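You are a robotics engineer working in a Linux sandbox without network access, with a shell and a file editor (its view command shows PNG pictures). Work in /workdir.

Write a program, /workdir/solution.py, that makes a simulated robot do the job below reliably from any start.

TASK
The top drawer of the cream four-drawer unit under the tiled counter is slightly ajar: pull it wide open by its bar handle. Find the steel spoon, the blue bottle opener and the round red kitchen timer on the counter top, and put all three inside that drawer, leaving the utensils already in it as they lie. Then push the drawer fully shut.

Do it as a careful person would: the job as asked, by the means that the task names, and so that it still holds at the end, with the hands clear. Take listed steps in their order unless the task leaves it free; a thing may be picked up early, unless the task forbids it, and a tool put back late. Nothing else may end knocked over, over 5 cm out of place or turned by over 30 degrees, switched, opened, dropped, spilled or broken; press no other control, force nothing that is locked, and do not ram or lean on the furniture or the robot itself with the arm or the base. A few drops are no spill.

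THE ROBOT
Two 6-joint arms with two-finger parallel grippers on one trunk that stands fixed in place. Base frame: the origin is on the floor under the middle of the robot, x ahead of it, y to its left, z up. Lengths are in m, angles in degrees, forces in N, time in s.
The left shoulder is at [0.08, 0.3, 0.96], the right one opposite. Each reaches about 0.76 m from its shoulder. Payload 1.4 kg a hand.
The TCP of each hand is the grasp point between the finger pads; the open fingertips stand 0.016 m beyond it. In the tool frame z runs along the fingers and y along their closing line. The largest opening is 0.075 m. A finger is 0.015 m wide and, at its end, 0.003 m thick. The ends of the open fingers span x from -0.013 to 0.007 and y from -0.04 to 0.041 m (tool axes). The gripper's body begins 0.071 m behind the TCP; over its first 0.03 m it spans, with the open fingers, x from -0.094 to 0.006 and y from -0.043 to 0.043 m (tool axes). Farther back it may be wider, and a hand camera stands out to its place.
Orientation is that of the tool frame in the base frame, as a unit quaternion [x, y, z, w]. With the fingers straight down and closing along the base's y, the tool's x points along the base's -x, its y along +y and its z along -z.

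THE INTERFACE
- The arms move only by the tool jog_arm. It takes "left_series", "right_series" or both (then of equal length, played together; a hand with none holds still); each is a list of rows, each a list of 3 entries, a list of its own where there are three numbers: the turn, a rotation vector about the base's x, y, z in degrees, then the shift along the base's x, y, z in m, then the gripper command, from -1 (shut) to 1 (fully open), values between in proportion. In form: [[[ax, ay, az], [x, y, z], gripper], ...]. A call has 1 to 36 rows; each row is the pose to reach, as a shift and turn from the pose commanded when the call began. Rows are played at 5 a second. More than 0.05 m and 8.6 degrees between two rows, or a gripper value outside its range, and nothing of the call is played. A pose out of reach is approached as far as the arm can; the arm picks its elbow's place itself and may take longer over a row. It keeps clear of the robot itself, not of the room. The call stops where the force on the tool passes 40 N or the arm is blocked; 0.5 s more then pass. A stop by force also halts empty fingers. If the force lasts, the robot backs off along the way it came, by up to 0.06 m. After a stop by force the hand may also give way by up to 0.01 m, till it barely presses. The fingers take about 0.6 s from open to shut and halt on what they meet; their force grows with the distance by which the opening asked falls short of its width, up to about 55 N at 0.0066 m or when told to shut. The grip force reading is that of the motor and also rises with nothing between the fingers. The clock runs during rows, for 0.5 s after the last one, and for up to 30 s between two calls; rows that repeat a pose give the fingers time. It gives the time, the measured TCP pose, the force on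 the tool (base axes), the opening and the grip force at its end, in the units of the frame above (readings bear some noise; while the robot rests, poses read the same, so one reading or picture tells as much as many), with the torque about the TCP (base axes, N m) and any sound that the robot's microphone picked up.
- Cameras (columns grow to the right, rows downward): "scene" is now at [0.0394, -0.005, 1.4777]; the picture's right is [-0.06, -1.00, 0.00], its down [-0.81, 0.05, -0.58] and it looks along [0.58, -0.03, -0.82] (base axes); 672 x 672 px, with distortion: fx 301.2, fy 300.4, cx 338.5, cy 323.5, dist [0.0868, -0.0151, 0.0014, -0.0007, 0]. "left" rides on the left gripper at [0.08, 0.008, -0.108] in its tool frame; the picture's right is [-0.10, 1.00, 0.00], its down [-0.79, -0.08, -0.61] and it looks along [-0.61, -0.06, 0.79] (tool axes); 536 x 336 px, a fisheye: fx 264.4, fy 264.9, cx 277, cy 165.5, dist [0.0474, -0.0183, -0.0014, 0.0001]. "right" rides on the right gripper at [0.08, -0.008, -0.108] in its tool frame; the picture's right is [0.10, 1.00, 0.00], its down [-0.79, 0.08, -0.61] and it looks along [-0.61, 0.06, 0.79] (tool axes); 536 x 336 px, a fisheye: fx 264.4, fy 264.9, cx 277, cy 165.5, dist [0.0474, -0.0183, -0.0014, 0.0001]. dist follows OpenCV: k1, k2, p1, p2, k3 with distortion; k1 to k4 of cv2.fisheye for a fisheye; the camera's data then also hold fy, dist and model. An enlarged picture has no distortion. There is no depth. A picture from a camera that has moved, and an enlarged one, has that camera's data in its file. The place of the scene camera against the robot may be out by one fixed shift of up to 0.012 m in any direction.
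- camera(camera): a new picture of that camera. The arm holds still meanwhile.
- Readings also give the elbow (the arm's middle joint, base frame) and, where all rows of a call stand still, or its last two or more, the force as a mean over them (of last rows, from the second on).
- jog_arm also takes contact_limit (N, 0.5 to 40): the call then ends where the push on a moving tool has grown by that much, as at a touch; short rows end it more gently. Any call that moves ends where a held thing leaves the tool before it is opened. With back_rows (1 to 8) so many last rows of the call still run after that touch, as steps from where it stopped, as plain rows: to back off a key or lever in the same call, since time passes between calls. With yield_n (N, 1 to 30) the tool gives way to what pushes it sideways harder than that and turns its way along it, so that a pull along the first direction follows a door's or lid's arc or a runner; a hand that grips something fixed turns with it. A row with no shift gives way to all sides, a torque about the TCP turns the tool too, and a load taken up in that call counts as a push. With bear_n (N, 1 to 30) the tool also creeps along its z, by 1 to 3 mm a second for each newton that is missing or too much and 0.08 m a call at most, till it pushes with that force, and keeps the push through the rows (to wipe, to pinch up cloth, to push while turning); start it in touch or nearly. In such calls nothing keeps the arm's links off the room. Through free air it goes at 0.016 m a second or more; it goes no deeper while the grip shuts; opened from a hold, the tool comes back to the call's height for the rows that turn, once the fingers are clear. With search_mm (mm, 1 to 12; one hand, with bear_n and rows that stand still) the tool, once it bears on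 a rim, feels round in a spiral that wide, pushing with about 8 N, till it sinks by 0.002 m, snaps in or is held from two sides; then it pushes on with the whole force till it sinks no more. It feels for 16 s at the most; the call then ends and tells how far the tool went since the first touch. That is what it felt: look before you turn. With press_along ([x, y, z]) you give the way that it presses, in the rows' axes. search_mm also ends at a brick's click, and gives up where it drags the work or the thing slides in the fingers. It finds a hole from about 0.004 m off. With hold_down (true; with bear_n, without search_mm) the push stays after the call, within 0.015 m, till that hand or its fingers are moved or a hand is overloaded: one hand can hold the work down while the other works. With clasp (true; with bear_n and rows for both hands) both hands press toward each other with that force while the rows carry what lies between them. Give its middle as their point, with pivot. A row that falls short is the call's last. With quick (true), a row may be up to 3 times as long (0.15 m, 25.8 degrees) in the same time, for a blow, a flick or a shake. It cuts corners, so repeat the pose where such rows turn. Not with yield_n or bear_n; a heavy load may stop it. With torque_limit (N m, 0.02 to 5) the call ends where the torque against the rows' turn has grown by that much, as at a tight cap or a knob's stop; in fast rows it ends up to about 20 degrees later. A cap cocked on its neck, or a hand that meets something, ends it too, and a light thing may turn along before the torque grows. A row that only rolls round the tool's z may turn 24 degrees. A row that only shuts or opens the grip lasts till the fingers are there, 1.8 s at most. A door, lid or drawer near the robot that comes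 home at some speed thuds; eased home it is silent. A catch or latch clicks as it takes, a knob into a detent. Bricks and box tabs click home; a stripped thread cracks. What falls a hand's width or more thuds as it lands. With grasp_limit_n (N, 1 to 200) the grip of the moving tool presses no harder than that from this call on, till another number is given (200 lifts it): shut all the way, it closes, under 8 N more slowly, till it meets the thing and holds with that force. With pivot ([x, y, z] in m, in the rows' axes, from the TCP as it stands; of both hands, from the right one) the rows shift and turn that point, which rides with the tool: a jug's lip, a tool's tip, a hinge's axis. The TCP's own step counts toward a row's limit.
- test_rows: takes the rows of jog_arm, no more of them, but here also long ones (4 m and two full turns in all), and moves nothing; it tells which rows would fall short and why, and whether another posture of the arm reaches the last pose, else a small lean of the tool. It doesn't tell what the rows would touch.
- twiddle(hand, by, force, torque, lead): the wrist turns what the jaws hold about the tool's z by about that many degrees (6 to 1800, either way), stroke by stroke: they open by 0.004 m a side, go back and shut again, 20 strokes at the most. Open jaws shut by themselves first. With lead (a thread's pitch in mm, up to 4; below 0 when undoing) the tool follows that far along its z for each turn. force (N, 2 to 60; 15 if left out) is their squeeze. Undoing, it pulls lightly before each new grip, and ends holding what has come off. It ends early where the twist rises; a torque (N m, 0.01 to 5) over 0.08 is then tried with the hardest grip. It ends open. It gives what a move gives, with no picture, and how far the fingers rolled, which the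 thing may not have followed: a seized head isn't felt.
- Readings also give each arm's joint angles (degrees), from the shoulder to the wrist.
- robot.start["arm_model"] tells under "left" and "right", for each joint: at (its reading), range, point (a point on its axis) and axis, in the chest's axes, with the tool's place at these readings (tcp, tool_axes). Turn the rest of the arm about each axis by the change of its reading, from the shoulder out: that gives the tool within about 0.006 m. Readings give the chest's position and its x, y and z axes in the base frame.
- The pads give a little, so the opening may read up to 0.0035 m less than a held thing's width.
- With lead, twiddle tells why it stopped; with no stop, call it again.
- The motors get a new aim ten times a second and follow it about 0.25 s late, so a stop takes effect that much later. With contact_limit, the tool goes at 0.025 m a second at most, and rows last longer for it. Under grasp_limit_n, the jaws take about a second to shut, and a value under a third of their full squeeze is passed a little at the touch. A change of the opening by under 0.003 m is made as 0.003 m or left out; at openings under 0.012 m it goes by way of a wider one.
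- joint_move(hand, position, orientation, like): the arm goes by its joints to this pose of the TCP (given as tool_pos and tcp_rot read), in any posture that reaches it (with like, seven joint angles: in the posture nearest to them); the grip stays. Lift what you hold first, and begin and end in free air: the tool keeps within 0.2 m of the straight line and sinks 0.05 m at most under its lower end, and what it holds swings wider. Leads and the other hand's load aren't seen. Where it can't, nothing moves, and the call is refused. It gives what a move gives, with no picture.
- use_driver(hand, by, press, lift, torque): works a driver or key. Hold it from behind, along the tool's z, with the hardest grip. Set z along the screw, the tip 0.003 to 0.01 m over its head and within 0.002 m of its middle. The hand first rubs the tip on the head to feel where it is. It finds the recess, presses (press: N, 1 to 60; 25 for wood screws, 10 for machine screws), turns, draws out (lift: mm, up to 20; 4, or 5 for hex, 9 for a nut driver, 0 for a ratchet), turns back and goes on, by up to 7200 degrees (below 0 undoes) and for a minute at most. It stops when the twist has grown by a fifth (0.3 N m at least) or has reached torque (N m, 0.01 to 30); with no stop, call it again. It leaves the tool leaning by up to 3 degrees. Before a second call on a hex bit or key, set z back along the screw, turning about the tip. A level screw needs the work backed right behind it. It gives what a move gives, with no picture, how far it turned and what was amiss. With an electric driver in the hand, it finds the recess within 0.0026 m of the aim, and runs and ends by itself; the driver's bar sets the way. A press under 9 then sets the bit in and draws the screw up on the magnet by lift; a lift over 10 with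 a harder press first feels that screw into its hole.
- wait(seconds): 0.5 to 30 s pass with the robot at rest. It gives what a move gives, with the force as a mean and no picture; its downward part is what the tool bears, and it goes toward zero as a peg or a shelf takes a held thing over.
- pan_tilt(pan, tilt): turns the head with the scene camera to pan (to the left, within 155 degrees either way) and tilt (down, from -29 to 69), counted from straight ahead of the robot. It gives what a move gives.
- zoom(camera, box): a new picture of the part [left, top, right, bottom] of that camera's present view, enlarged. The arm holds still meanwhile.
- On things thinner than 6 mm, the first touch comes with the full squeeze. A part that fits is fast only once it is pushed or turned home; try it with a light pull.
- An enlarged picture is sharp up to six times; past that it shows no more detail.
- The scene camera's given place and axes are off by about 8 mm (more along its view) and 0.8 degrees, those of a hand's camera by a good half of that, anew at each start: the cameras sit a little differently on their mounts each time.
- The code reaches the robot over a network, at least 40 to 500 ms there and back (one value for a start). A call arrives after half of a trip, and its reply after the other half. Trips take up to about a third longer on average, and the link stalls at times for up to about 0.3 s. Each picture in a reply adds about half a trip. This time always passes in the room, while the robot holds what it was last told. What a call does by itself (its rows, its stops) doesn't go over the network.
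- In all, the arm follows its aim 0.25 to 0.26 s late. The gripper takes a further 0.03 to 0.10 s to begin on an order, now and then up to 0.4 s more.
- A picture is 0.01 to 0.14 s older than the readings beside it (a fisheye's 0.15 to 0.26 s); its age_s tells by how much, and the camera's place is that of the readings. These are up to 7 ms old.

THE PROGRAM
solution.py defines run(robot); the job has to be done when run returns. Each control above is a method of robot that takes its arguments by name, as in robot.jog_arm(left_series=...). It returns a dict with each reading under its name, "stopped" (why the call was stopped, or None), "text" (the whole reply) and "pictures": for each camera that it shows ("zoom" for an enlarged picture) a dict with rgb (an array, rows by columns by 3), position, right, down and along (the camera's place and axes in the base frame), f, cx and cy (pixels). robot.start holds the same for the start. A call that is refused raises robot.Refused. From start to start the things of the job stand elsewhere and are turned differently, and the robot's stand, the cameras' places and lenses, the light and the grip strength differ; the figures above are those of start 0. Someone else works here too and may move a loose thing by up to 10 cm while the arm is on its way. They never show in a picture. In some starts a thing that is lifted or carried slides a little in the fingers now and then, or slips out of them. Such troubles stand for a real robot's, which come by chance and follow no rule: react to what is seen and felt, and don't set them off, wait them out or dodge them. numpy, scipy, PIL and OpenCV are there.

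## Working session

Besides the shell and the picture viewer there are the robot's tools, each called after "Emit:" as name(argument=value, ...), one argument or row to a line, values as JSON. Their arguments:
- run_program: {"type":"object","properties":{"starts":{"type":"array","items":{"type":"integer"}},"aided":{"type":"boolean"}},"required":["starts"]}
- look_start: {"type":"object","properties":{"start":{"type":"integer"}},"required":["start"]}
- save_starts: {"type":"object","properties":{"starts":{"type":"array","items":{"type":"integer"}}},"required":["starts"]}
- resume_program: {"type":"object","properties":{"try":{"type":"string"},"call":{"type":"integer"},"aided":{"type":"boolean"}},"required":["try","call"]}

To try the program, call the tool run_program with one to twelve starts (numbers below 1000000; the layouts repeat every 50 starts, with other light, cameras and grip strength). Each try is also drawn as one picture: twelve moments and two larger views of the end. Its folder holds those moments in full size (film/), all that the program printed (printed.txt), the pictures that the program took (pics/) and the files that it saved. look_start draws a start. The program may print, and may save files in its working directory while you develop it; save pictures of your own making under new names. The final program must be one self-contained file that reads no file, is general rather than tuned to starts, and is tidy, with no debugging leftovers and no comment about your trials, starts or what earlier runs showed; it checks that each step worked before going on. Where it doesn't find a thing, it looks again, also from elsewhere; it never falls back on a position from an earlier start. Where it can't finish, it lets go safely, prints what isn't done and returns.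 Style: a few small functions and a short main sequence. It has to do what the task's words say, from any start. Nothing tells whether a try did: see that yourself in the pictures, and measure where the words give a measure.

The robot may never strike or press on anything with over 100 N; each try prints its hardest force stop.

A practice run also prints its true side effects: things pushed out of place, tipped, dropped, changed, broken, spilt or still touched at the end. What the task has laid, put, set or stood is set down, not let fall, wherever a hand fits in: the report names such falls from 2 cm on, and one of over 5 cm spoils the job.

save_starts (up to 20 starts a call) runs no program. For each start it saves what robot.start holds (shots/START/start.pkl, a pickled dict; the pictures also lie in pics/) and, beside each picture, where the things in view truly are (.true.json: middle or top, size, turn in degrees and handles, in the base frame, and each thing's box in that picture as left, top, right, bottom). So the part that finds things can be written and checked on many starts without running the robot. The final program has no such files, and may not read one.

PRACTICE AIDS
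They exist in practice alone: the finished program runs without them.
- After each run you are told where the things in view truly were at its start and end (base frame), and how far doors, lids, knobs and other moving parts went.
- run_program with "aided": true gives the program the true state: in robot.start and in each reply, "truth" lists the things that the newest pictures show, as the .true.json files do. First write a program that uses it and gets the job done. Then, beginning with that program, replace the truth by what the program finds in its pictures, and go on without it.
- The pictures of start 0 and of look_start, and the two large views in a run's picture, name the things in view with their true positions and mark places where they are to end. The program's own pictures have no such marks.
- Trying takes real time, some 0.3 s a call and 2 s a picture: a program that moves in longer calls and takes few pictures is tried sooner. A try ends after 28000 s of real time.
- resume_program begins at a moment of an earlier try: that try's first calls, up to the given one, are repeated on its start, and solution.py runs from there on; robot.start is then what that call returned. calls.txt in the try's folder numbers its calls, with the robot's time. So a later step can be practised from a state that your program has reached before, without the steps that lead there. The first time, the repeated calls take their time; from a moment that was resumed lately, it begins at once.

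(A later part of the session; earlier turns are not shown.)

View /workdir/pics/mont.png

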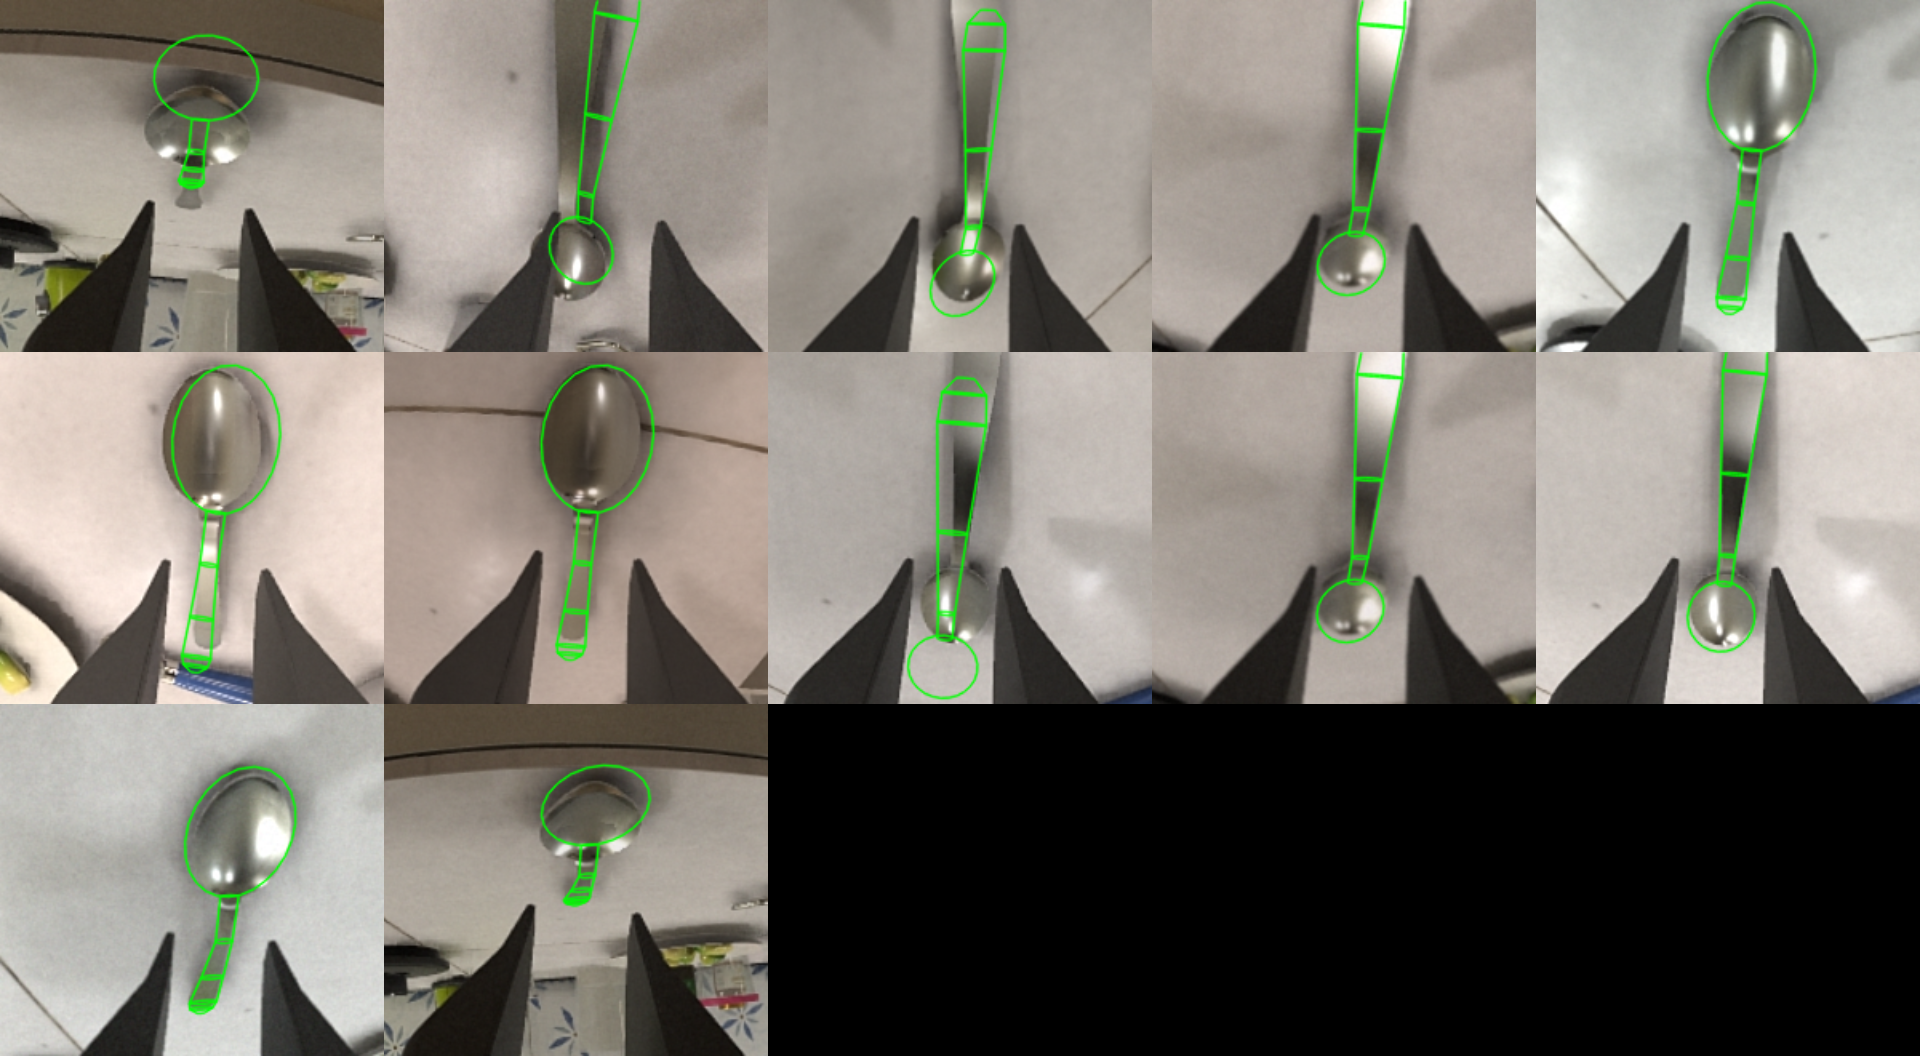

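```bash
cd /workdir; ls; ls dev; wc -l dev/*.py; cat dev/a_core.py
```

```text
dev
mont.py
pics
runs
shots
solution.py
start0
tab.py
tab2.py
tab3.py
a_core.py
b_cam.py
c_plan.py
d_arm.py
exp1.py
exp2.py
exp3.py
exp4.py
exp5.py
exp6.py
g3.py
g4.py
g5.py
geo1.py
geo2.py
kin.py
lib.py
off1.py
show.py
t1.py
t2.py
t3.py
t4.py
t5.py
truth.py
  274 dev/a_core.py
  138 dev/b_cam.py
  191 dev/c_plan.py
   85 dev/d_arm.py
   28 dev/exp1.py
   33 dev/exp2.py
   10 dev/exp3.py
   92 dev/exp4.py
   72 dev/exp5.py
   94 dev/exp6.py
   11 dev/g3.py
   19 dev/g4.py
    6 dev/g5.py
   21 dev/geo1.py
   11 dev/geo2.py
   75 dev/kin.py
   24 dev/lib.py
   21 dev/off1.py
   23 dev/show.py
   18 dev/t1.py
   35 dev/t2.py
   20 dev/t3.py
   31 dev/t4.py
   14 dev/t5.py
   18 dev/truth.py
 1364 total
"""Open the top drawer, put the timer, the opener and the spoon in it, and shut it again."""
from dataclasses import dataclass
from typing import Callable

import cv2
import numpy as np
from scipy import ndimage
from scipy.spatial.transform import Rotation

UP = np.array([0.0, 0.0, 1.0])

# The arms: mounts, link lengths, joint ranges and the gripper's opening.
MOUNT = {"left": np.array([0.06, 0.3, 0.96]), "right": np.array([0.06, -0.3, 0.96])}
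SHOULDER, UPPER, FORE, WRIST, HAND, CRANK = 0.02, 0.264, 0.2522, 0.0742, 0.166, 0.0445
STRAIGHT = np.radians(13.77)
Q_LOW = np.radians([-140, -80, 13.77, -86, -80, -115])
Q_HIGH = np.radians([140, 115, 172, 86, 80, 115])
WIDEST = 0.075

# The furniture: heights, and sizes measured from the middle of the drawer's bar.
COUNTER, FLOOR, RIM, PANEL_TOP, BAR = 0.9, 0.754, 0.82, 0.855, 0.789
BAR_SHUT, TRAVEL = 0.008, 0.475
PANEL, FRONT, BACK, SIDE, WALL = 0.046, 0.064, 0.554, 0.255, 0.3


class Trouble(Exception):
    """A step did not work."""


# ---------------------------------------------------------------- geometry

def unit(v):
    return v / np.linalg.norm(v, axis=-1, keepdims=True)


def heading(yaw):
    return np.stack([np.cos(yaw), np.sin(yaw), np.zeros_like(yaw)], -1)


def grid(*axes):
    """Every combination of the given values, as one flat array for each."""
    return [a.ravel() for a in np.meshgrid(*axes, indexing="ij")]


def degrees(first, last, step):
    return np.radians(np.arange(first, last + 0.1, step))


def orient(yaw, tilt, lean):
    """Fingers down and closing across yaw, then swung towards yaw by tilt and to its left by lean."""
    angles = np.stack(np.broadcast_arrays(yaw, lean, np.pi - tilt), -1)
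    return Rotation.from_euler("ZXY", angles).as_matrix()


def solve(hand, p, R):
    """Joint angles for tool poses, and the reach to spare there (below 0: not reachable)."""
    x, z = R[..., 0], R[..., 2]
    w = p - HAND * z - CRANK * x - MOUNT[hand]
    yaw = np.arctan2(w[..., 1], w[..., 0])
    out, left = heading(yaw), heading(yaw + np.pi / 2)
    pitch = np.arctan2((z * out).sum(-1), z[..., 2]) % (2 * np.pi)
    r = np.hypot(w[..., 0], w[..., 1]) - SHOULDER - WRIST * np.sin(pitch)
    h = w[..., 2] - WRIST * np.cos(pitch)
    span = np.hypot(r, h)
    bend = np.arccos(np.clip((span ** 2 - UPPER ** 2 - FORE ** 2) / (2 * UPPER * FORE), -1, 1))
    lift = np.arctan2(r, h) - np.arctan2(FORE * np.sin(bend), UPPER + FORE * np.cos(bend))
    level = np.cos(pitch)[..., None] * out - np.sin(pitch)[..., None] * UP
    roll = np.arctan2((np.cross(level, x) * z).sum(-1), (level * x).sum(-1))
    side = np.arcsin(np.clip((z * left).sum(-1), -1, 1))
    q = np.stack([yaw, lift, bend + STRAIGHT, pitch - lift - bend - STRAIGHT, side, roll], -1)
    room = np.minimum(q - Q_LOW, Q_HIGH - q).min(-1)
    return q, np.minimum(UPPER + FORE - span, 0.1 * room)


def forward(hand, q):
    """Tool poses for joint angles, and points along the arm's links."""
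    yaw, lift, elbow, wrist, side, roll = np.moveaxis(q[..., None], -2, 0)
    out, left = heading(yaw[..., 0]), heading(yaw[..., 0] + np.pi / 2)

    def way(pitch):
        return np.sin(pitch) * out + np.cos(pitch) * UP

    pitch = lift + elbow + wrist
    a = MOUNT[hand] + SHOULDER * out
    b = a + UPPER * way(lift)
    c = b + FORE * way(lift + elbow - STRAIGHT)
    d = c + WRIST * way(pitch)
    z, level = np.cos(side) * way(pitch) + np.sin(side) * left, way(pitch + np.pi / 2)
    x = np.cos(roll) * level + np.sin(roll) * np.cross(z, level)
    links = np.stack([b, (2 * b + c) / 3, (b + 2 * c) / 3, c, d, d - 0.055 * level], -2)
    return d + HAND * z + CRANK * x, np.stack([x, np.cross(z, x), z], -1), links


def hand_balls(width, tips=False):
    """The gripper, with or without its fingertips, as balls (x, y, z, radius) in the tool frame."""
    half = width / 2
    finger = [(-0.002, half + 0.002, 0.009, 0.008)] * tips + [
              (-0.002, half + 0.004, -0.012, 0.007), (-0.027, half + 0.004, -0.014, 0.007),
              (-0.007, half + 0.016, -0.046, 0.014), (-0.045, half + 0.016, -0.046, 0.014),
              (-0.082, half + 0.016, -0.05, 0.014), (-0.005, 0.034, -0.068, 0.012),
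              (-0.083, 0.034, -0.068, 0.012)]
    body = [(-0.045, 0, -0.095, 0.036), (-0.045, 0, -0.135, 0.031), (0.015, 0, -0.115, 0.008),
            (0.045, 0, -0.115, 0.008), (0.084, 0, -0.113, 0.018)]
    return np.array(finger + [(x, -y, z, r) for x, y, z, r in finger] + body)


def tip_drop(R, width):
    """How far the lowest corner of the fingertips lies under the TCP."""
    corners = np.array(grid([-0.009, 0.005], [-width / 2 - 0.002, width / 2 + 0.002], [0.016]))
    return -(R[..., 2, :] @ corners).min(-1)


# ---------------------------------------------------------------- shapes

def ring(middle, a, b):
    turn = degrees(0, 345, 15)[:, None]
    return middle + np.cos(turn) * a + np.sin(turn) * b


def rod(shade, *sections):
    """Convex parts between oval sections (x, z, half width, half height), each with the shade it is drawn in."""
    rings = [ring([x, 0, z], [0, wide, 0], [0, 0, high]) for x, z, wide, high in sections]
    return [(np.r_[a, b], shade) for a, b in zip(rings, rings[1:])]


def drum(shade, *sections):
    return [(np.concatenate([ring([0, 0, z], [r, 0, 0], [0, r, 0]) for z, r in sections]), shade)]


def block(shade, xs, ys, zs):
    return [(np.array(grid(xs, ys, zs)).T, shade)]


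def plate(shade, z, *corners):
    return [(np.array([(x, side * y, z) for x, y in corners for side in (-1, 1)]), shade)]


def fingers(width):
    """The two fingers in the tool frame."""
    sections = [(0.016, -0.001, 0.005, 0.002), (-0.011, -0.025, 0.005, 0.008), (-0.045, -0.06, 0.005, 0.022)]
    return [(np.array([(x, side * (width / 2 + y), z) for z, back, face, thick in pair
                       for x in (back, face) for y in (0, thick)]), 1)
            for side in (-1, 1) for pair in zip(sections, sections[1:])]


def placed(parts, p, R):
    return [(p + points @ R.T, shade) for points, shade in parts]


def turned(yaw):
    return Rotation.from_euler("z", yaw).as_matrix()


def red(r, g, b):
    return 4 * (r - np.maximum(g, 1.3 * b)) / (r + 20) - 0.6


def blue(r, g, b):
    return 5 * (b - r) / (b + 20) - 0.7


def grey(r, g, b):
    return 3 - 7 * np.ptp([r, g, b], axis=0) / (np.max([r, g, b], axis=0) + 20)


def dark(r, g, b):
    return 2 - 2.5 * g / np.percentile(g, 90)


@dataclass(frozen=True, eq=False)
class Kind:
    name: str
    parts: list  # its look, from where it is gripped; parts of shade 1 are in its colour
    colour: Callable
    balls: list  # the room that it takes, as (along, height, radius)
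    width: float  # between the fingers
    opening: float
    grip_height: float


SPOON = Kind("spoon", rod(1, (-0.093, 0.001, 0.003, 0.001), (-0.088, 0.001, 0.007, 0.001), (-0.078, 0.002, 0.008, 0.001),
                          (-0.038, 0.009, 0.0055, 0.001), (0, 0.0145, 0.0035, 0.001), (0.022, 0.01, 0.0035, 0.001))
             + [(ring([0.049, 0, 0.009], [0.028, 0, 0], [0, 0.018, 0]), 1)], grey,
             [(-0.084, 0.008, 0.009), (-0.063, 0.008, 0.009), (-0.042, 0.008, 0.008), (-0.021, 0.008, 0.008),
              (0, 0.008, 0.008), (0.038, 0.008, 0.017), (0.06, 0.008, 0.018)], 0.007, 0.034, 0.012)
OPENER = Kind("opener", plate(2, 0.005, (0.031, 0.008), (0.04, 0.02), (0.066, 0.02), (0.072, 0.014))
              + plate(0, 0.005, (0.039, 0.006), (0.044, 0.014), (0.064, 0.013))
              + rod(2, (0.017, 0.008, 0.006, 0.006), (0.032, 0.007, 0.004, 0.004))
              + rod(1, (-0.068, 0.012, 0.005, 0.005), (-0.058, 0.012, 0.0105, 0.0105), (-0.04, 0.011, 0.011, 0.011),
                    (0.017, 0.008, 0.007, 0.007)), blue,
              [(-0.058, 0.011, 0.011), (-0.038, 0.011, 0.012), (-0.018, 0.011, 0.011), (0, 0.011, 0.01),
               (0.022, 0.009, 0.009), (0.051, 0.006, 0.022)], 0.017, 0.042, 0.009)
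TIMER = Kind("timer", drum(2, (0, 0.031), (0.049, 0.03)) + drum(1, (0.049, 0.03), (0.057, 0.028), (0.062, 0.02)), red,
             [(0, 0.031, 0.033)], 0.062, WIDEST, 0.024)
KINDS = SPOON, OPENER, TIMER
DRAWER = (block(2, [PANEL, FRONT], [-0.297, 0.297], [PANEL_TOP]) + block(3, [PANEL], [-0.297, 0.297], [0.72, PANEL_TOP])
          + block(2, [PANEL], [-0.258, 0.258], [0.757, 0.82]) + block(1, [0, PANEL], [-0.083, -0.077], [BAR])
          + block(1, [0, PANEL], [0.077, 0.083], [BAR]) + block(1, [-0.004, 0.004], [-0.096, 0.096], [BAR - 0.004, BAR + 0.004]))


# ---------------------------------------------------------------- the room

@dataclass
class Thing:
    kind: Kind
    at: np.ndarray  # on the surface, under where it is gripped
    yaw: float  # from its handle to its head

    def balls(self):
        return np.array([[*(self.at + a * heading(self.yaw) + h * UP), r] for a, h, r in self.kind.balls])

    def parts(self):
        return placed(self.kind.parts, self.at, turned(self.yaw))


class Kitchen:
    """The furniture's frame: u into the counter from its edge, v to the left from the drawer's middle."""
    CELL = 0.002

    def __init__(self, origin, yaw, out):
        self.origin, self.yaw, self.out = origin, yaw, out
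        self.u, self.v = heading(yaw), heading(yaw + np.pi / 2)
        self.things = {}
        self.free = None  # over the drawer's floor: the distance to anything, and to anything tall

    def point(self, u, v, z):
        return self.origin + np.multiply.outer(u, self.u) + np.multiply.outer(v, self.v) + np.multiply.outer(z, UP)

    def local(self, p):
        return (p - self.origin) @ np.stack([self.u, self.v, UP], -1)

    @property
    def bar_u(self):
        return BAR_SHUT - self.out

    def free_floor(self, p):
        """The distance from points, seen from above, to what lies in the drawer."""
        u, v, _ = np.moveaxis(self.local(p), -1, 0)
        rows = np.clip(((u - self.bar_u - FRONT) / self.CELL).astype(int), 0, self.free.shape[0] - 1)
        cols = np.clip(((v + SIDE) / self.CELL).astype(int), 0, self.free.shape[1] - 1)
        return np.moveaxis(self.free[rows, cols], -1, 0)

    def distance(self, p, out=None, ignore=None):
        """The distance from points to the furniture, the loose things and the robot's own stand."""
        u, v, z = np.moveaxis(self.local(p).astype(np.float32), -1, 0)
        x, y = p[..., 0], np.abs(p[..., 1])
        inside = u - BAR_SHUT + (self.out if out is None else out)
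        wide = np.abs(v)

        def box(*gaps):
            worst = np.maximum.reduce(gaps)
            return np.where(worst < 0, worst, np.sqrt(sum(np.maximum(g, 0) ** 2 for g in gaps)))

        found = [box(-u, z - COUNTER, COUNTER - 0.038 - z), box(BAR_SHUT + PANEL - u, z - COUNTER),
                 WALL - v - 0.08 * (z > COUNTER + 0.04),
                 box(PANEL - inside, inside - FRONT, wide - SIDE - 0.03, z - PANEL_TOP, FLOOR - 0.04 - z),
                 box(FRONT - inside, np.abs(wide - SIDE - 0.007) - 0.007, z - RIM, FLOOR - 0.04 - z),
                 box(FRONT - inside, wide - SIDE, z - FLOOR, FLOOR - 0.04 - z),
                 box(x - 0.155, y - 0.4, z - 0.895, 0.86 - z), np.hypot(x + 0.03, y) - 0.11]
        if self.free is not None:
            found += [box(gap, z - FLOOR - height, FRONT - inside, wide - SIDE)
                      for gap, height in zip(self.free_floor(p), (0.026, 0.056))]
        for kind, thing in self.things.items():
            if kind is not ignore:
                found += [np.linalg.norm(p - ball[:3], axis=-1) - ball[3] for ball in thing.balls()]
        return np.minimum.reduce(found)

    def clearance(self, hand, q, balls, **options):
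        """How far the arm, with these balls on its tool, keeps from everything at joint angles q."""
        p, R, links = forward(hand, q)
        points = np.concatenate([p[..., None, :] + balls[:, :3] @ np.swapaxes(R, -1, -2), links], -2)
        radii = np.r_[balls[:, 3], np.full(links.shape[-2], 0.04)]
        return (self.distance(points, **options) - radii).min(-1)
```

```bash
cd /workdir; cat dev/b_cam.py; cat dev/d_arm.py
```

```text
# ---------------------------------------------------------------- pictures

def project(pic, points):
    """Pixels (column, row) of points in the base frame."""
    d = points - pic["position"]
    x, y, z = d @ pic["right"], d @ pic["down"], d @ pic["along"]
    k = pic.get("dist")
    if pic.get("model") == "fisheye":
        angle = np.arctan2(np.hypot(x, y), z)
        scale = angle * np.polyval([*k[3::-1], 1], angle ** 2) / (np.hypot(x, y) + 1e-12)
    else:
        z = np.maximum(z, 1e-3)
        scale = (1 if k is None else np.polyval([k[1], k[0], 1], np.minimum((x * x + y * y) / z ** 2, 3))) / z
    return np.stack([pic["cx"] + pic["f"] * x * scale, pic["cy"] + pic.get("fy", pic["f"]) * y * scale], -1)


def enlarge(robot, view, points):
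    """An enlarged picture of the part of the scene camera's view that holds these points."""
    pixels = project(view, points)
    size = view["rgb"].shape[0]
    half = min(np.ptp(pixels, axis=0).max() / 2 + 4, size / 2)
    middle = np.clip((pixels.min(0) + pixels.max(0)) / 2, half, size - half)
    return robot.zoom(camera="scene", box=[int(a) for a in (*(middle - half), *(middle + half))])["pictures"]["zoom"]



def flatten(pic, at, axes, size, cell):
    """The picture as it would lie on the plane through at, so many cells to either side along its two axes."""
    a, b = (np.arange(-n, n + 1) * cell for n in size)
    pixels = project(pic, at + a[None, :, None] * axes[0] + b[:, None, None] * axes[1]).astype(np.float32)
    return cv2.remap(pic["rgb"].astype(np.float32), pixels, None, cv2.INTER_LINEAR)


def edges(image, faint):
    """For each pixel a vector that tells how an edge runs there, whichever of its sides is brighter."""
    image = cv2.GaussianBlur(image, (0, 0), 1)
    slope = np.atleast_3d(cv2.Sobel(image, -1, 1, 0) + 1j * cv2.Sobel(image, -1, 0, 1)) / 8
    square = (slope ** 2).mean(-1)
    square /= np.abs(square) + faint ** 2
    return np.dstack([square.real, square.imag]).astype(np.float32)


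def match(pic, shapes, at, axes, reach, cell, colour=None):
    """Slide the drawing of each shape over the picture, along a plane through at.

    Returns the best fit (0 to 1), the index of its shape and the shift that it took.
    """
    eye, axes = pic["position"], np.array(axes)
    normal = np.cross(*axes)

    def on_plane(points):
        return (eye + (points - eye) * ((at - eye) @ normal / ((points - eye) @ normal))[:, None] - at) @ axes.T / cell

    outlines = [[(on_plane(points), shade) for points, shade in shape] for shape in shapes]
    half = np.max([np.abs(xy).max(0) for outline in outlines for xy, _ in outline], 0).astype(int) + 5
    steps = np.ceil(np.divide(reach, cell)).astype(int)
    flat = flatten(pic, at, axes, half + steps, cell)
    seen = edges(np.log(flat + 10), 0.02)
    tint = colour and np.clip(colour(*np.moveaxis(flat, -1, 0)), 0, 1).astype(np.float32)
    best = (0, 0, np.zeros(3))
    for index, outline in enumerate(outlines):
        fine = np.zeros(6 * half[::-1] + 3, np.float32)
        for xy, shade in outline:
            cv2.fillConvexPoly(fine, cv2.convexHull(np.int32(48 * (xy + half) + 16)), shade, shift=4)
        drawing = cv2.resize(fine, None, fx=1 / 3, fy=1 / 3, interpolation=cv2.INTER_AREA)
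        drawn = edges(drawing, 0.3)
        fit = cv2.matchTemplate(seen, drawn / np.linalg.norm(drawn, axis=-1).sum(), cv2.TM_CCORR)
        if colour:
            inside = cv2.resize(np.float32(fine == 1), None, fx=1 / 3, fy=1 / 3, interpolation=cv2.INTER_AREA)
            rim = cv2.dilate(inside, np.ones((9, 9))) - inside
            fit *= cv2.matchTemplate(tint, inside / inside.sum() - (colour is not grey) * rim / rim.sum(), cv2.TM_CCORR)
        _, score, _, place = cv2.minMaxLoc(fit)
        if score > best[0]:
            best = score, index, (place - steps) * cell @ axes
    return best


def locate(pic, parts, at, reach, colour=None, depths=(-0.012, 0, 0.012)):
    """Fit a shape close to where it is expected. Returns the fit, and how far off its point at is seen."""
    ray = unit(at - pic["position"])
    right = unit(np.cross(pic["down"], ray))
    axes = np.array([right, np.cross(ray, right), ray])
    moves = np.array(grid([-0.08, 0, 0.08], [0], [-0.08, 0, 0.08], depths)).T
    turns = Rotation.from_rotvec(moves[:, :3] @ axes).as_matrix()
    shapes = [placed(placed(parts, -at, np.eye(3)), at + move[3] * ray, turn) for move, turn in zip(moves, turns)]
    fit, index, shift = match(pic, shapes, at, axes[:2], (reach, reach), 0.001, colour)
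    return fit, shift * (1 + moves[index, 3] / np.linalg.norm(at - pic["position"])) + moves[index, 3] * ray


def shifted(pic, shift):
    return {**pic, "position": pic["position"] - shift}


def finger_error(pic, p, R, width, reach):
    """How far off a picture shows the fingertips from where they are read; None if it does not show them."""
    fit, shift = locate(pic, placed(fingers(width), p, R), p + 0.016 * R[:, 2], reach, dark, [0])
    return shift if fit > 0.25 else None


def find_counter(view):
    """The frame of the counter, from its bright top's front edge and the place where that ends on the left."""
    def steps(yaw):
        flat = flatten(view, np.array([0, 0, COUNTER]), (heading(yaw), heading(yaw + np.pi / 2)), (200, 200), 0.005)
        light = np.log(flat.min(-1) + 10)
        step = np.minimum(light[:, 5:], light[:, 3:-2]) - np.maximum(light[:, 2:-3], light[:, :-5])
        bright = flat[:, 5:, 1] > 0.7 * np.percentile(view["rgb"][..., 1], 90)
        return (np.clip(step, 0, 0.4) * bright * (flat[:, :-5, 1] > 0))[:, 250:]

    yaw = max(degrees(-80, 30, 1), key=lambda a: steps(a).sum(0).max())
    yaw = max(yaw + degrees(-1, 1, 0.2), key=lambda a: steps(a).sum(0).max())
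    step = steps(yaw)
    edge = step.sum(0).argmax()
    along = step[:, edge - 1:edge + 2].max(1) - 0.15
    end = (np.cumsum(along) - np.minimum.accumulate(np.cumsum(along))).argmax()
    return Kitchen(0.005 * ((edge + 52.5) * heading(yaw) + (end - 200) * heading(yaw + np.pi / 2))
                   - WALL * heading(yaw + np.pi / 2), yaw, 0.05)


def find_drawer(pic, kitchen):
    """How well the drawer's front is seen, and where the middle of its bar is."""
    bar = kitchen.point(kitchen.bar_u, 0, BAR)
    for reach in (0.04, 0.01):
        shape = placed(DRAWER, bar - BAR * UP, turned(kitchen.yaw))
        fit, _, shift = match(pic, [shape], bar, (kitchen.u, kitchen.v), (reach, reach), 0.001)
        bar = bar + shift
    return fit, bar


def find_thing(pic, kind, middle, axes, reach):
    """The thing of this kind that fits best on the level patch about middle, and how well it does."""
    thing = Thing(kind, middle, 0)
    for turns, reach, cell in ((degrees(0, 354, 6), reach, 0.002), (degrees(-6, 6, 1.5), (0.012, 0.012), 0.001)):
        yaws = [0] if kind is TIMER else thing.yaw + turns
        shapes = [Thing(kind, thing.at, yaw).parts() for yaw in yaws]
        fit, index, shift = match(pic, shapes, thing.at + kind.balls[0][1] * UP, axes, reach, cell, kind.colour)
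        thing = Thing(kind, thing.at + shift, yaws[index])
    return fit, thing

# ---------------------------------------------------------------- moving

class Arm:
    def __init__(self, robot, hand):
        self.robot, self.hand, self.state = robot, hand, robot.start
        self.opening = WIDEST

    @property
    def p(self):
        return np.array(self.state[self.hand + "_tool_pos"])

    @property
    def R(self):
        return Rotation.from_quat(self.state[self.hand + "_tcp_rot"]).as_matrix()

    @property
    def q(self):
        return solve(self.hand, self.p, self.R)[0]

    @property
    def width(self):
        return self.state[self.hand + "_width"]

    @property
    def force(self):
        return np.array(self.state[self.hand + "_contact_force"])

    def play(self, places, turns, **limits):
        """Pass through these tool poses; returns why it was stopped, or None."""
        p, R = self.p, self.R
        for i in range(0, len(places), 36):
            poses = list(zip(places[i:i + 36], turns[i:i + 36]))
            rows = [[Rotation.from_matrix(S @ R.T).as_rotvec(degrees=True).tolist(), (s - p).tolist(),
                     2 * self.opening / WIDEST - 1] for s, S in poses]
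            self.state = self.robot.jog_arm(**{self.hand + "_series": rows}, **limits)
            if self.state["stopped"]:
                return self.state["stopped"]
            p, R = poses[-1]
        return None

    def line(self, p, R=None, step=0.025, **limits):
        turn = np.zeros(3) if R is None else Rotation.from_matrix(R @ self.R.T).as_rotvec()
        count = int(max(np.linalg.norm(p - self.p) / step, np.linalg.norm(turn) / 0.1)) + 1
        share = np.arange(1, count + 1)[:, None] / count
        return self.play(self.p + share * (p - self.p), Rotation.from_rotvec(share * turn).as_matrix() @ self.R,
                         **limits)

    def settle(self, p, R, within=0.002):
        """Go to a pose close by, making up for the soft joints."""
        for _ in range(4):
            if np.linalg.norm(p - self.p) < within or self.line(p, R):
                return

    def follow(self, way, step=0.035):
        """Swing through these joint angles; returns why it was stopped, or None."""
        way = np.array([self.q, *way])
        fine = np.concatenate([np.linspace(a, b, 200) for a, b in zip(way, way[1:])])
        p, R, _ = forward(self.hand, fine)
        turns = Rotation.from_matrix(R[1:] @ np.swapaxes(R[:-1], 1, 2)).magnitude()
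        rows = np.cumsum(np.maximum(np.linalg.norm(np.diff(p, axis=0), axis=1) / step, turns / 0.12))
        picks = np.minimum(np.searchsorted(rows, np.linspace(0, rows[-1], int(rows[-1]) + 2)[1:]) + 1, len(p) - 1)
        return self.play(p[picks], R[picks])

    def travel(self, kitchen, goal):
        stopped = self.follow(plan_route(kitchen, self.hand, self.q, goal, hand_balls(self.opening, True)))
        if stopped:
            raise Trouble(f"the {self.hand} arm was stopped on its way: {stopped}")

    def grip(self, opening, **limits):
        self.opening = float(np.clip(opening, 0, WIDEST))
        return self.play([self.p], [self.R], **limits)

    def look(self):
        return self.robot.camera(camera=self.hand)["pictures"][self.hand]

    @property
    def folded(self):
        return np.radians([0 if self.hand == "left" else -60, -40, 120, 70, 0, 0])

    def fold(self):
        """From the starting pose: rise over the counter's height, then draw back out of the view."""
        self.line(self.p + [-0.01, 0, 0.07])
        self.follow([np.r_[self.q[0], self.folded[1:]], self.folded])
```

```bash
cd /workdir; cat dev/c_plan.py
```

```text
# ---------------------------------------------------------------- planning

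@dataclass
class Grasp:
    yaw: float
    tilt: float
    lean: float
    offset: np.ndarray  # from the thing's place to the TCP
    score: float

    @property
    def R(self):
        return orient(self.yaw, self.tilt, self.lean)


def hover_gap(kind):
    return 0.075 if kind is TIMER else 0.045


def plan_grasps(kitchen, hand, thing):
    """The ways to grip a thing where it lies, best first."""
    kind = thing.kind
    if kind is TIMER:
        yaw, tilt, lean, height = grid(degrees(-180, 170, 10), degrees(0, 64, 4), degrees(-6, 6, 6),
                                       [kind.grip_height, 0.033, 0.042])
        R = orient(yaw, tilt, lean)
        offset = height[:, None] * UP
        cost = 0.4 * (height - kind.grip_height) + 0.03 * np.abs(lean)
    else:
        yaw, tilt, lean, slide = grid(thing.yaw + np.r_[degrees(-12, 12, 6), degrees(168, 192, 6)],
                                      degrees(-25, 55, 5), degrees(-35, 35, 5), [-0.015, 0, 0.008])
        R = orient(yaw, tilt, lean)
        sink = (kind.grip_height - tip_drop(R, kind.opening)) / R[:, 2, 2]
        offset = (slide[:, None] * heading(thing.yaw) + kind.grip_height * UP
                  - (sink[:, None] * R[..., 2]) + 0.003 * R[..., 0])
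        cost = 0.04 * lean ** 2 + 0.04 * np.abs(np.sin(yaw - thing.yaw)) + 0.3 * np.abs(slide)
    q, spare = solve(hand, thing.at + offset, R)
    above, spare_above = solve(hand, thing.at + offset - hover_gap(kind) * R[..., 2], R)
    spare = np.minimum(spare, spare_above)
    ok = np.flatnonzero(spare > 0.002)
    balls = hand_balls(kind.opening)
    clear = np.minimum(kitchen.clearance(hand, q[ok], balls, ignore=kind),
                       kitchen.clearance(hand, above[ok], balls, ignore=kind))
    score = np.minimum(clear, 0.015) + np.minimum(spare[ok], 0.015) - cost[ok] - 0.012 * (tilt[ok] - 0.15) ** 2
    return [Grasp(yaw[i], tilt[i], lean[i], offset[i], s)
            for s, c, i in sorted(zip(score, clear, ok), reverse=True) if c > 0.003]


@dataclass
class Spot:
    thing: Thing
    p: np.ndarray
    R: np.ndarray
    score: float


def plan_spot(kitchen, hand, thing, grasp):
    """The best place on the drawer's free floor for a thing held with this grasp, or None."""
    kind = thing.kind
    depth, v, turn = grid(np.arange(FRONT + 0.02, -kitchen.bar_u, 0.01), np.arange(0.02 - SIDE, SIDE, 0.012),
                          kitchen.yaw - thing.yaw + degrees(0, 350, 10))
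    at = kitchen.point(kitchen.bar_u + depth, v, FLOOR)
    room = np.full(len(at), 1.0)
    for along, height, radius in kind.balls:
        part = at + along * heading(thing.yaw + turn) + 0.04 * UP
        u_part, v_part, _ = kitchen.local(part).T
        gaps = [kitchen.free_floor(part)[0], u_part - kitchen.bar_u - FRONT, SIDE - np.abs(v_part), -u_part]
        for other in kitchen.things.values():
            if other.kind is not kind and other.at[2] < COUNTER:
                gaps += [np.linalg.norm((part - b[:3])[:, :2], axis=1) - b[3] + 0.008 for b in other.balls()]
        room = np.minimum(room, np.min(gaps, 0) - radius)
    tilts, leans = ((degrees(-5, 5, 5), [0.0]) if kind is TIMER else (degrees(-10, 10, 10), degrees(-24, 24, 12)))
    i, tilt, lean = grid(np.flatnonzero(room > 0.006), tilts, leans)
    R = orient(grasp.yaw + turn[i], grasp.tilt + tilt, grasp.lean + lean)
    p = at[i] + R @ (grasp.R.T @ (grasp.offset - kind.grip_height * UP)) + kind.grip_height * UP
    p[:, 2] = np.maximum(p[:, 2], FLOOR + tip_drop(R, kind.width))
    q, spare = solve(hand, p, R)
    above, spare_above = solve(hand, p + 0.09 * UP, R)
    spare = np.minimum(spare, spare_above)
    score = (np.minimum(room[i], 0.022) - 0.15 * room[i] + 0.5 * np.minimum(spare, 0.012)
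             - 0.03 * np.abs(tilt) - 0.008 * np.abs(lean) - 0.02 * (grasp.lean + lean) ** 2)
    ok = np.flatnonzero(spare > 0.002)
    ok = ok[np.argsort(-score[ok])[:6000]]
    if not len(ok):
        return None
    balls = hand_balls(min(kind.width + 0.014, WIDEST))
    clear = np.minimum(kitchen.clearance(hand, q[ok], balls, ignore=kind),
                       kitchen.clearance(hand, above[ok], balls, ignore=kind))
    score = score[ok] + 1.5 * np.minimum(clear, 0.018) - (clear < 0.003)
    best = ok[score.argmax()]
    if score.max() < -0.5:
        return None
    spot = Spot(Thing(kind, at[i[best]], thing.yaw + turn[i[best]]), p[best], R[best], score.max())
    spot.dbg = (room[i[best]], clear[score.argmax()], spare[best], np.degrees(tilt[best]), np.degrees(lean[best]))
    return spot


def plan_move(kitchen, hand, thing):
    """The grasp and the place in the drawer that suit each other best, or None."""
    tried, plans = [], []
    for grasp in plan_grasps(kitchen, hand, thing):
        key = np.array([np.cos(grasp.yaw - thing.yaw) * (thing.kind is not TIMER), grasp.tilt, grasp.lean])
        if len(tried) < 8 and all(np.abs(key - other).max() > 0.15 for other in tried):
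            tried.append(key)
            spot = plan_spot(kitchen, hand, thing, grasp)
            if spot:
                plans.append((grasp, spot))
    return max(plans, key=lambda plan: plan[0].score + plan[1].score, default=None)


def plan_slide(kitchen, widest):
    """A grip on the bar that the left arm can keep from where it is to widest: a function from extension to pose."""
    side, along, tilt, first, last = (a[:, None] for a in grid(
        [-1, 1], [-0.04, 0, 0.04], degrees(-30, 30, 10), degrees(45, 80, 7), degrees(-10, 60, 10)))

    def pose(out, i=slice(None)):
        lean = first[i] + (last[i] - first[i]) * np.clip(out / widest, 0, 1)
        R = orient((kitchen.yaw + side[i] * np.pi / 2 + 0 * lean).ravel(), (tilt[i] + 0 * lean).ravel(),
                   (-side[i] * lean).ravel()).reshape(*lean.shape, 3, 3)
        return kitchen.point(BAR_SHUT - out + 0 * lean, along[i] + 0 * lean, BAR + 0 * lean) + 0.004 * R[..., 2], R

    outs = np.linspace(kitchen.out - 0.01, widest, 9)
    q, spare = solve("left", *pose(outs))
    clear = kitchen.clearance("left", q, hand_balls(0.03), out=outs[:, None])
    spare, clear = spare.min(1), clear.min(1)
    score = (np.minimum(spare, 0.02) + np.minimum(clear, 0.025) - (spare < 0.003) - (clear < 0.01)
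             - (0.008 * np.abs(tilt) + 0.005 * np.abs(first - last) + 0.05 * np.abs(along))[:, 0])
    best = score.argmax()
    if score[best] > -0.5: print('slide', round(widest,3), side[best], along[best], np.degrees([tilt[best], first[best], last[best]]).ravel(), spare[best].round(3), clear[best].round(3))
    return (lambda out: pose(np.atleast_1d(out), best)) if score[best] > -0.5 else None


def plan_opening(kitchen):
    """The widest opening that keeps the drawer off the robot's column, and the grip for it."""
    for widest in np.arange(TRAVEL - 0.015, 0.3, -0.015):
        u, v, _ = kitchen.local(np.zeros(3))
        if np.hypot(max(BAR_SHUT + PANEL - widest - u, 0), max(abs(v) - SIDE - 0.03, 0)) > 0.125:
            slide = plan_slide(kitchen, widest)
            if slide:
                return widest, slide
    raise Trouble("the left arm cannot draw the drawer wide open")


def plan_push(kitchen):
    """The arm, and its pose, that best presses the shut drawer's front with its fingertips."""
    side, along, tilt, lean = grid([-1, 1], [-0.22, -0.17, 0.17], degrees(-40, 40, 10), degrees(50, 85, 7))
    R = orient(kitchen.yaw + side * np.pi / 2, tilt, -side * lean)
    p = kitchen.point(BAR_SHUT + PANEL + 0.005, along, BAR) - 0.016 * R[..., 2]
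    plans = []
    for hand in MOUNT:
        q, spare = solve(hand, p, R)
        spare = np.minimum(spare, solve(hand, p - 0.09 * kitchen.u, R)[1])
        clear = kitchen.clearance(hand, q, hand_balls(0), out=0)
        score = np.minimum(spare, 0.04) + 2 * np.minimum(clear, 0.02) + 0.03 * (R[..., 2] @ kitchen.u)
        best = score.argmax()

        plans.append((score[best], hand, p[best], R[best]))
    return max(plans, key=lambda plan: plan[0])[1:]


def plan_route(kitchen, hand, start, goal, balls, held=None):
    """Joint angles to pass on the way. A held thing is kept level, low and over the counter or the drawer."""
    def cost(vias):
        ends = np.broadcast_to(np.stack([start, goal]), (len(vias), 2, 6))
        way = np.concatenate([ends[:, :1], vias, ends[:, 1:]], 1)
        q = way[:, :-1, None] + np.linspace(0.05, 1, 12)[:, None] * np.diff(way, axis=1)[:, :, None]
        clear = kitchen.clearance(hand, q, balls, ignore=held)
        p, R, _ = forward(hand, q)
        steps = np.linalg.norm(np.diff(p.reshape(len(p), -1, 3), axis=1, prepend=p[:, :1, 0]), axis=-1)
        each = 600 * np.maximum(0.03 - clear, 0) ** 2 + 40 * np.maximum(0.008 - clear, 0)
        if held:
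            u, v, z = np.moveaxis(kitchen.local(p), -1, 0)
            beside = np.maximum(np.abs(v) - SIDE + 0.05, kitchen.bar_u + FRONT + 0.04 - u)
            each += 8 * np.clip(np.minimum(beside, 0.05 - u), 0, 0.1) + 1.5 * np.maximum(z - COUNTER, 0)
            each += 2 * np.linalg.norm(R[..., 2, :] - forward(hand, start)[1][2], axis=-1) ** 2
        each = each.reshape(steps.shape) * (steps + 0.01) / 0.3
        return each.sum(1) + 0.03 * np.linalg.norm(np.diff(way, axis=1), axis=-1).sum(1), clear.min((1, 2))

    rng = np.random.default_rng(0)
    best = start + np.array([[0.25], [0.5], [0.75]]) * (goal - start)
    if not held and cost(best[None])[1][0] > 0.03:
        return [goal]
    for spread in np.geomspace(0.5, 0.05, 12):
        noise = rng.normal(size=(120, 3, 6)) * rng.integers(0, 2, (120, 3, 1)) + rng.normal(size=(120, 1, 6))
        vias = np.clip(best + spread * rng.uniform(0, 1, (120, 1, 1)) * noise, Q_LOW + 0.1, Q_HIGH - 0.02)
        vias[0] = best
        costs, clear = cost(vias)
        best, clearest = vias[costs.argmin()], clear[costs.argmin()]
    if held or clearest<0.01: print('route', hand, held and held.name, costs.min().round(3), clearest.round(3))
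    return [*best, goal]
```

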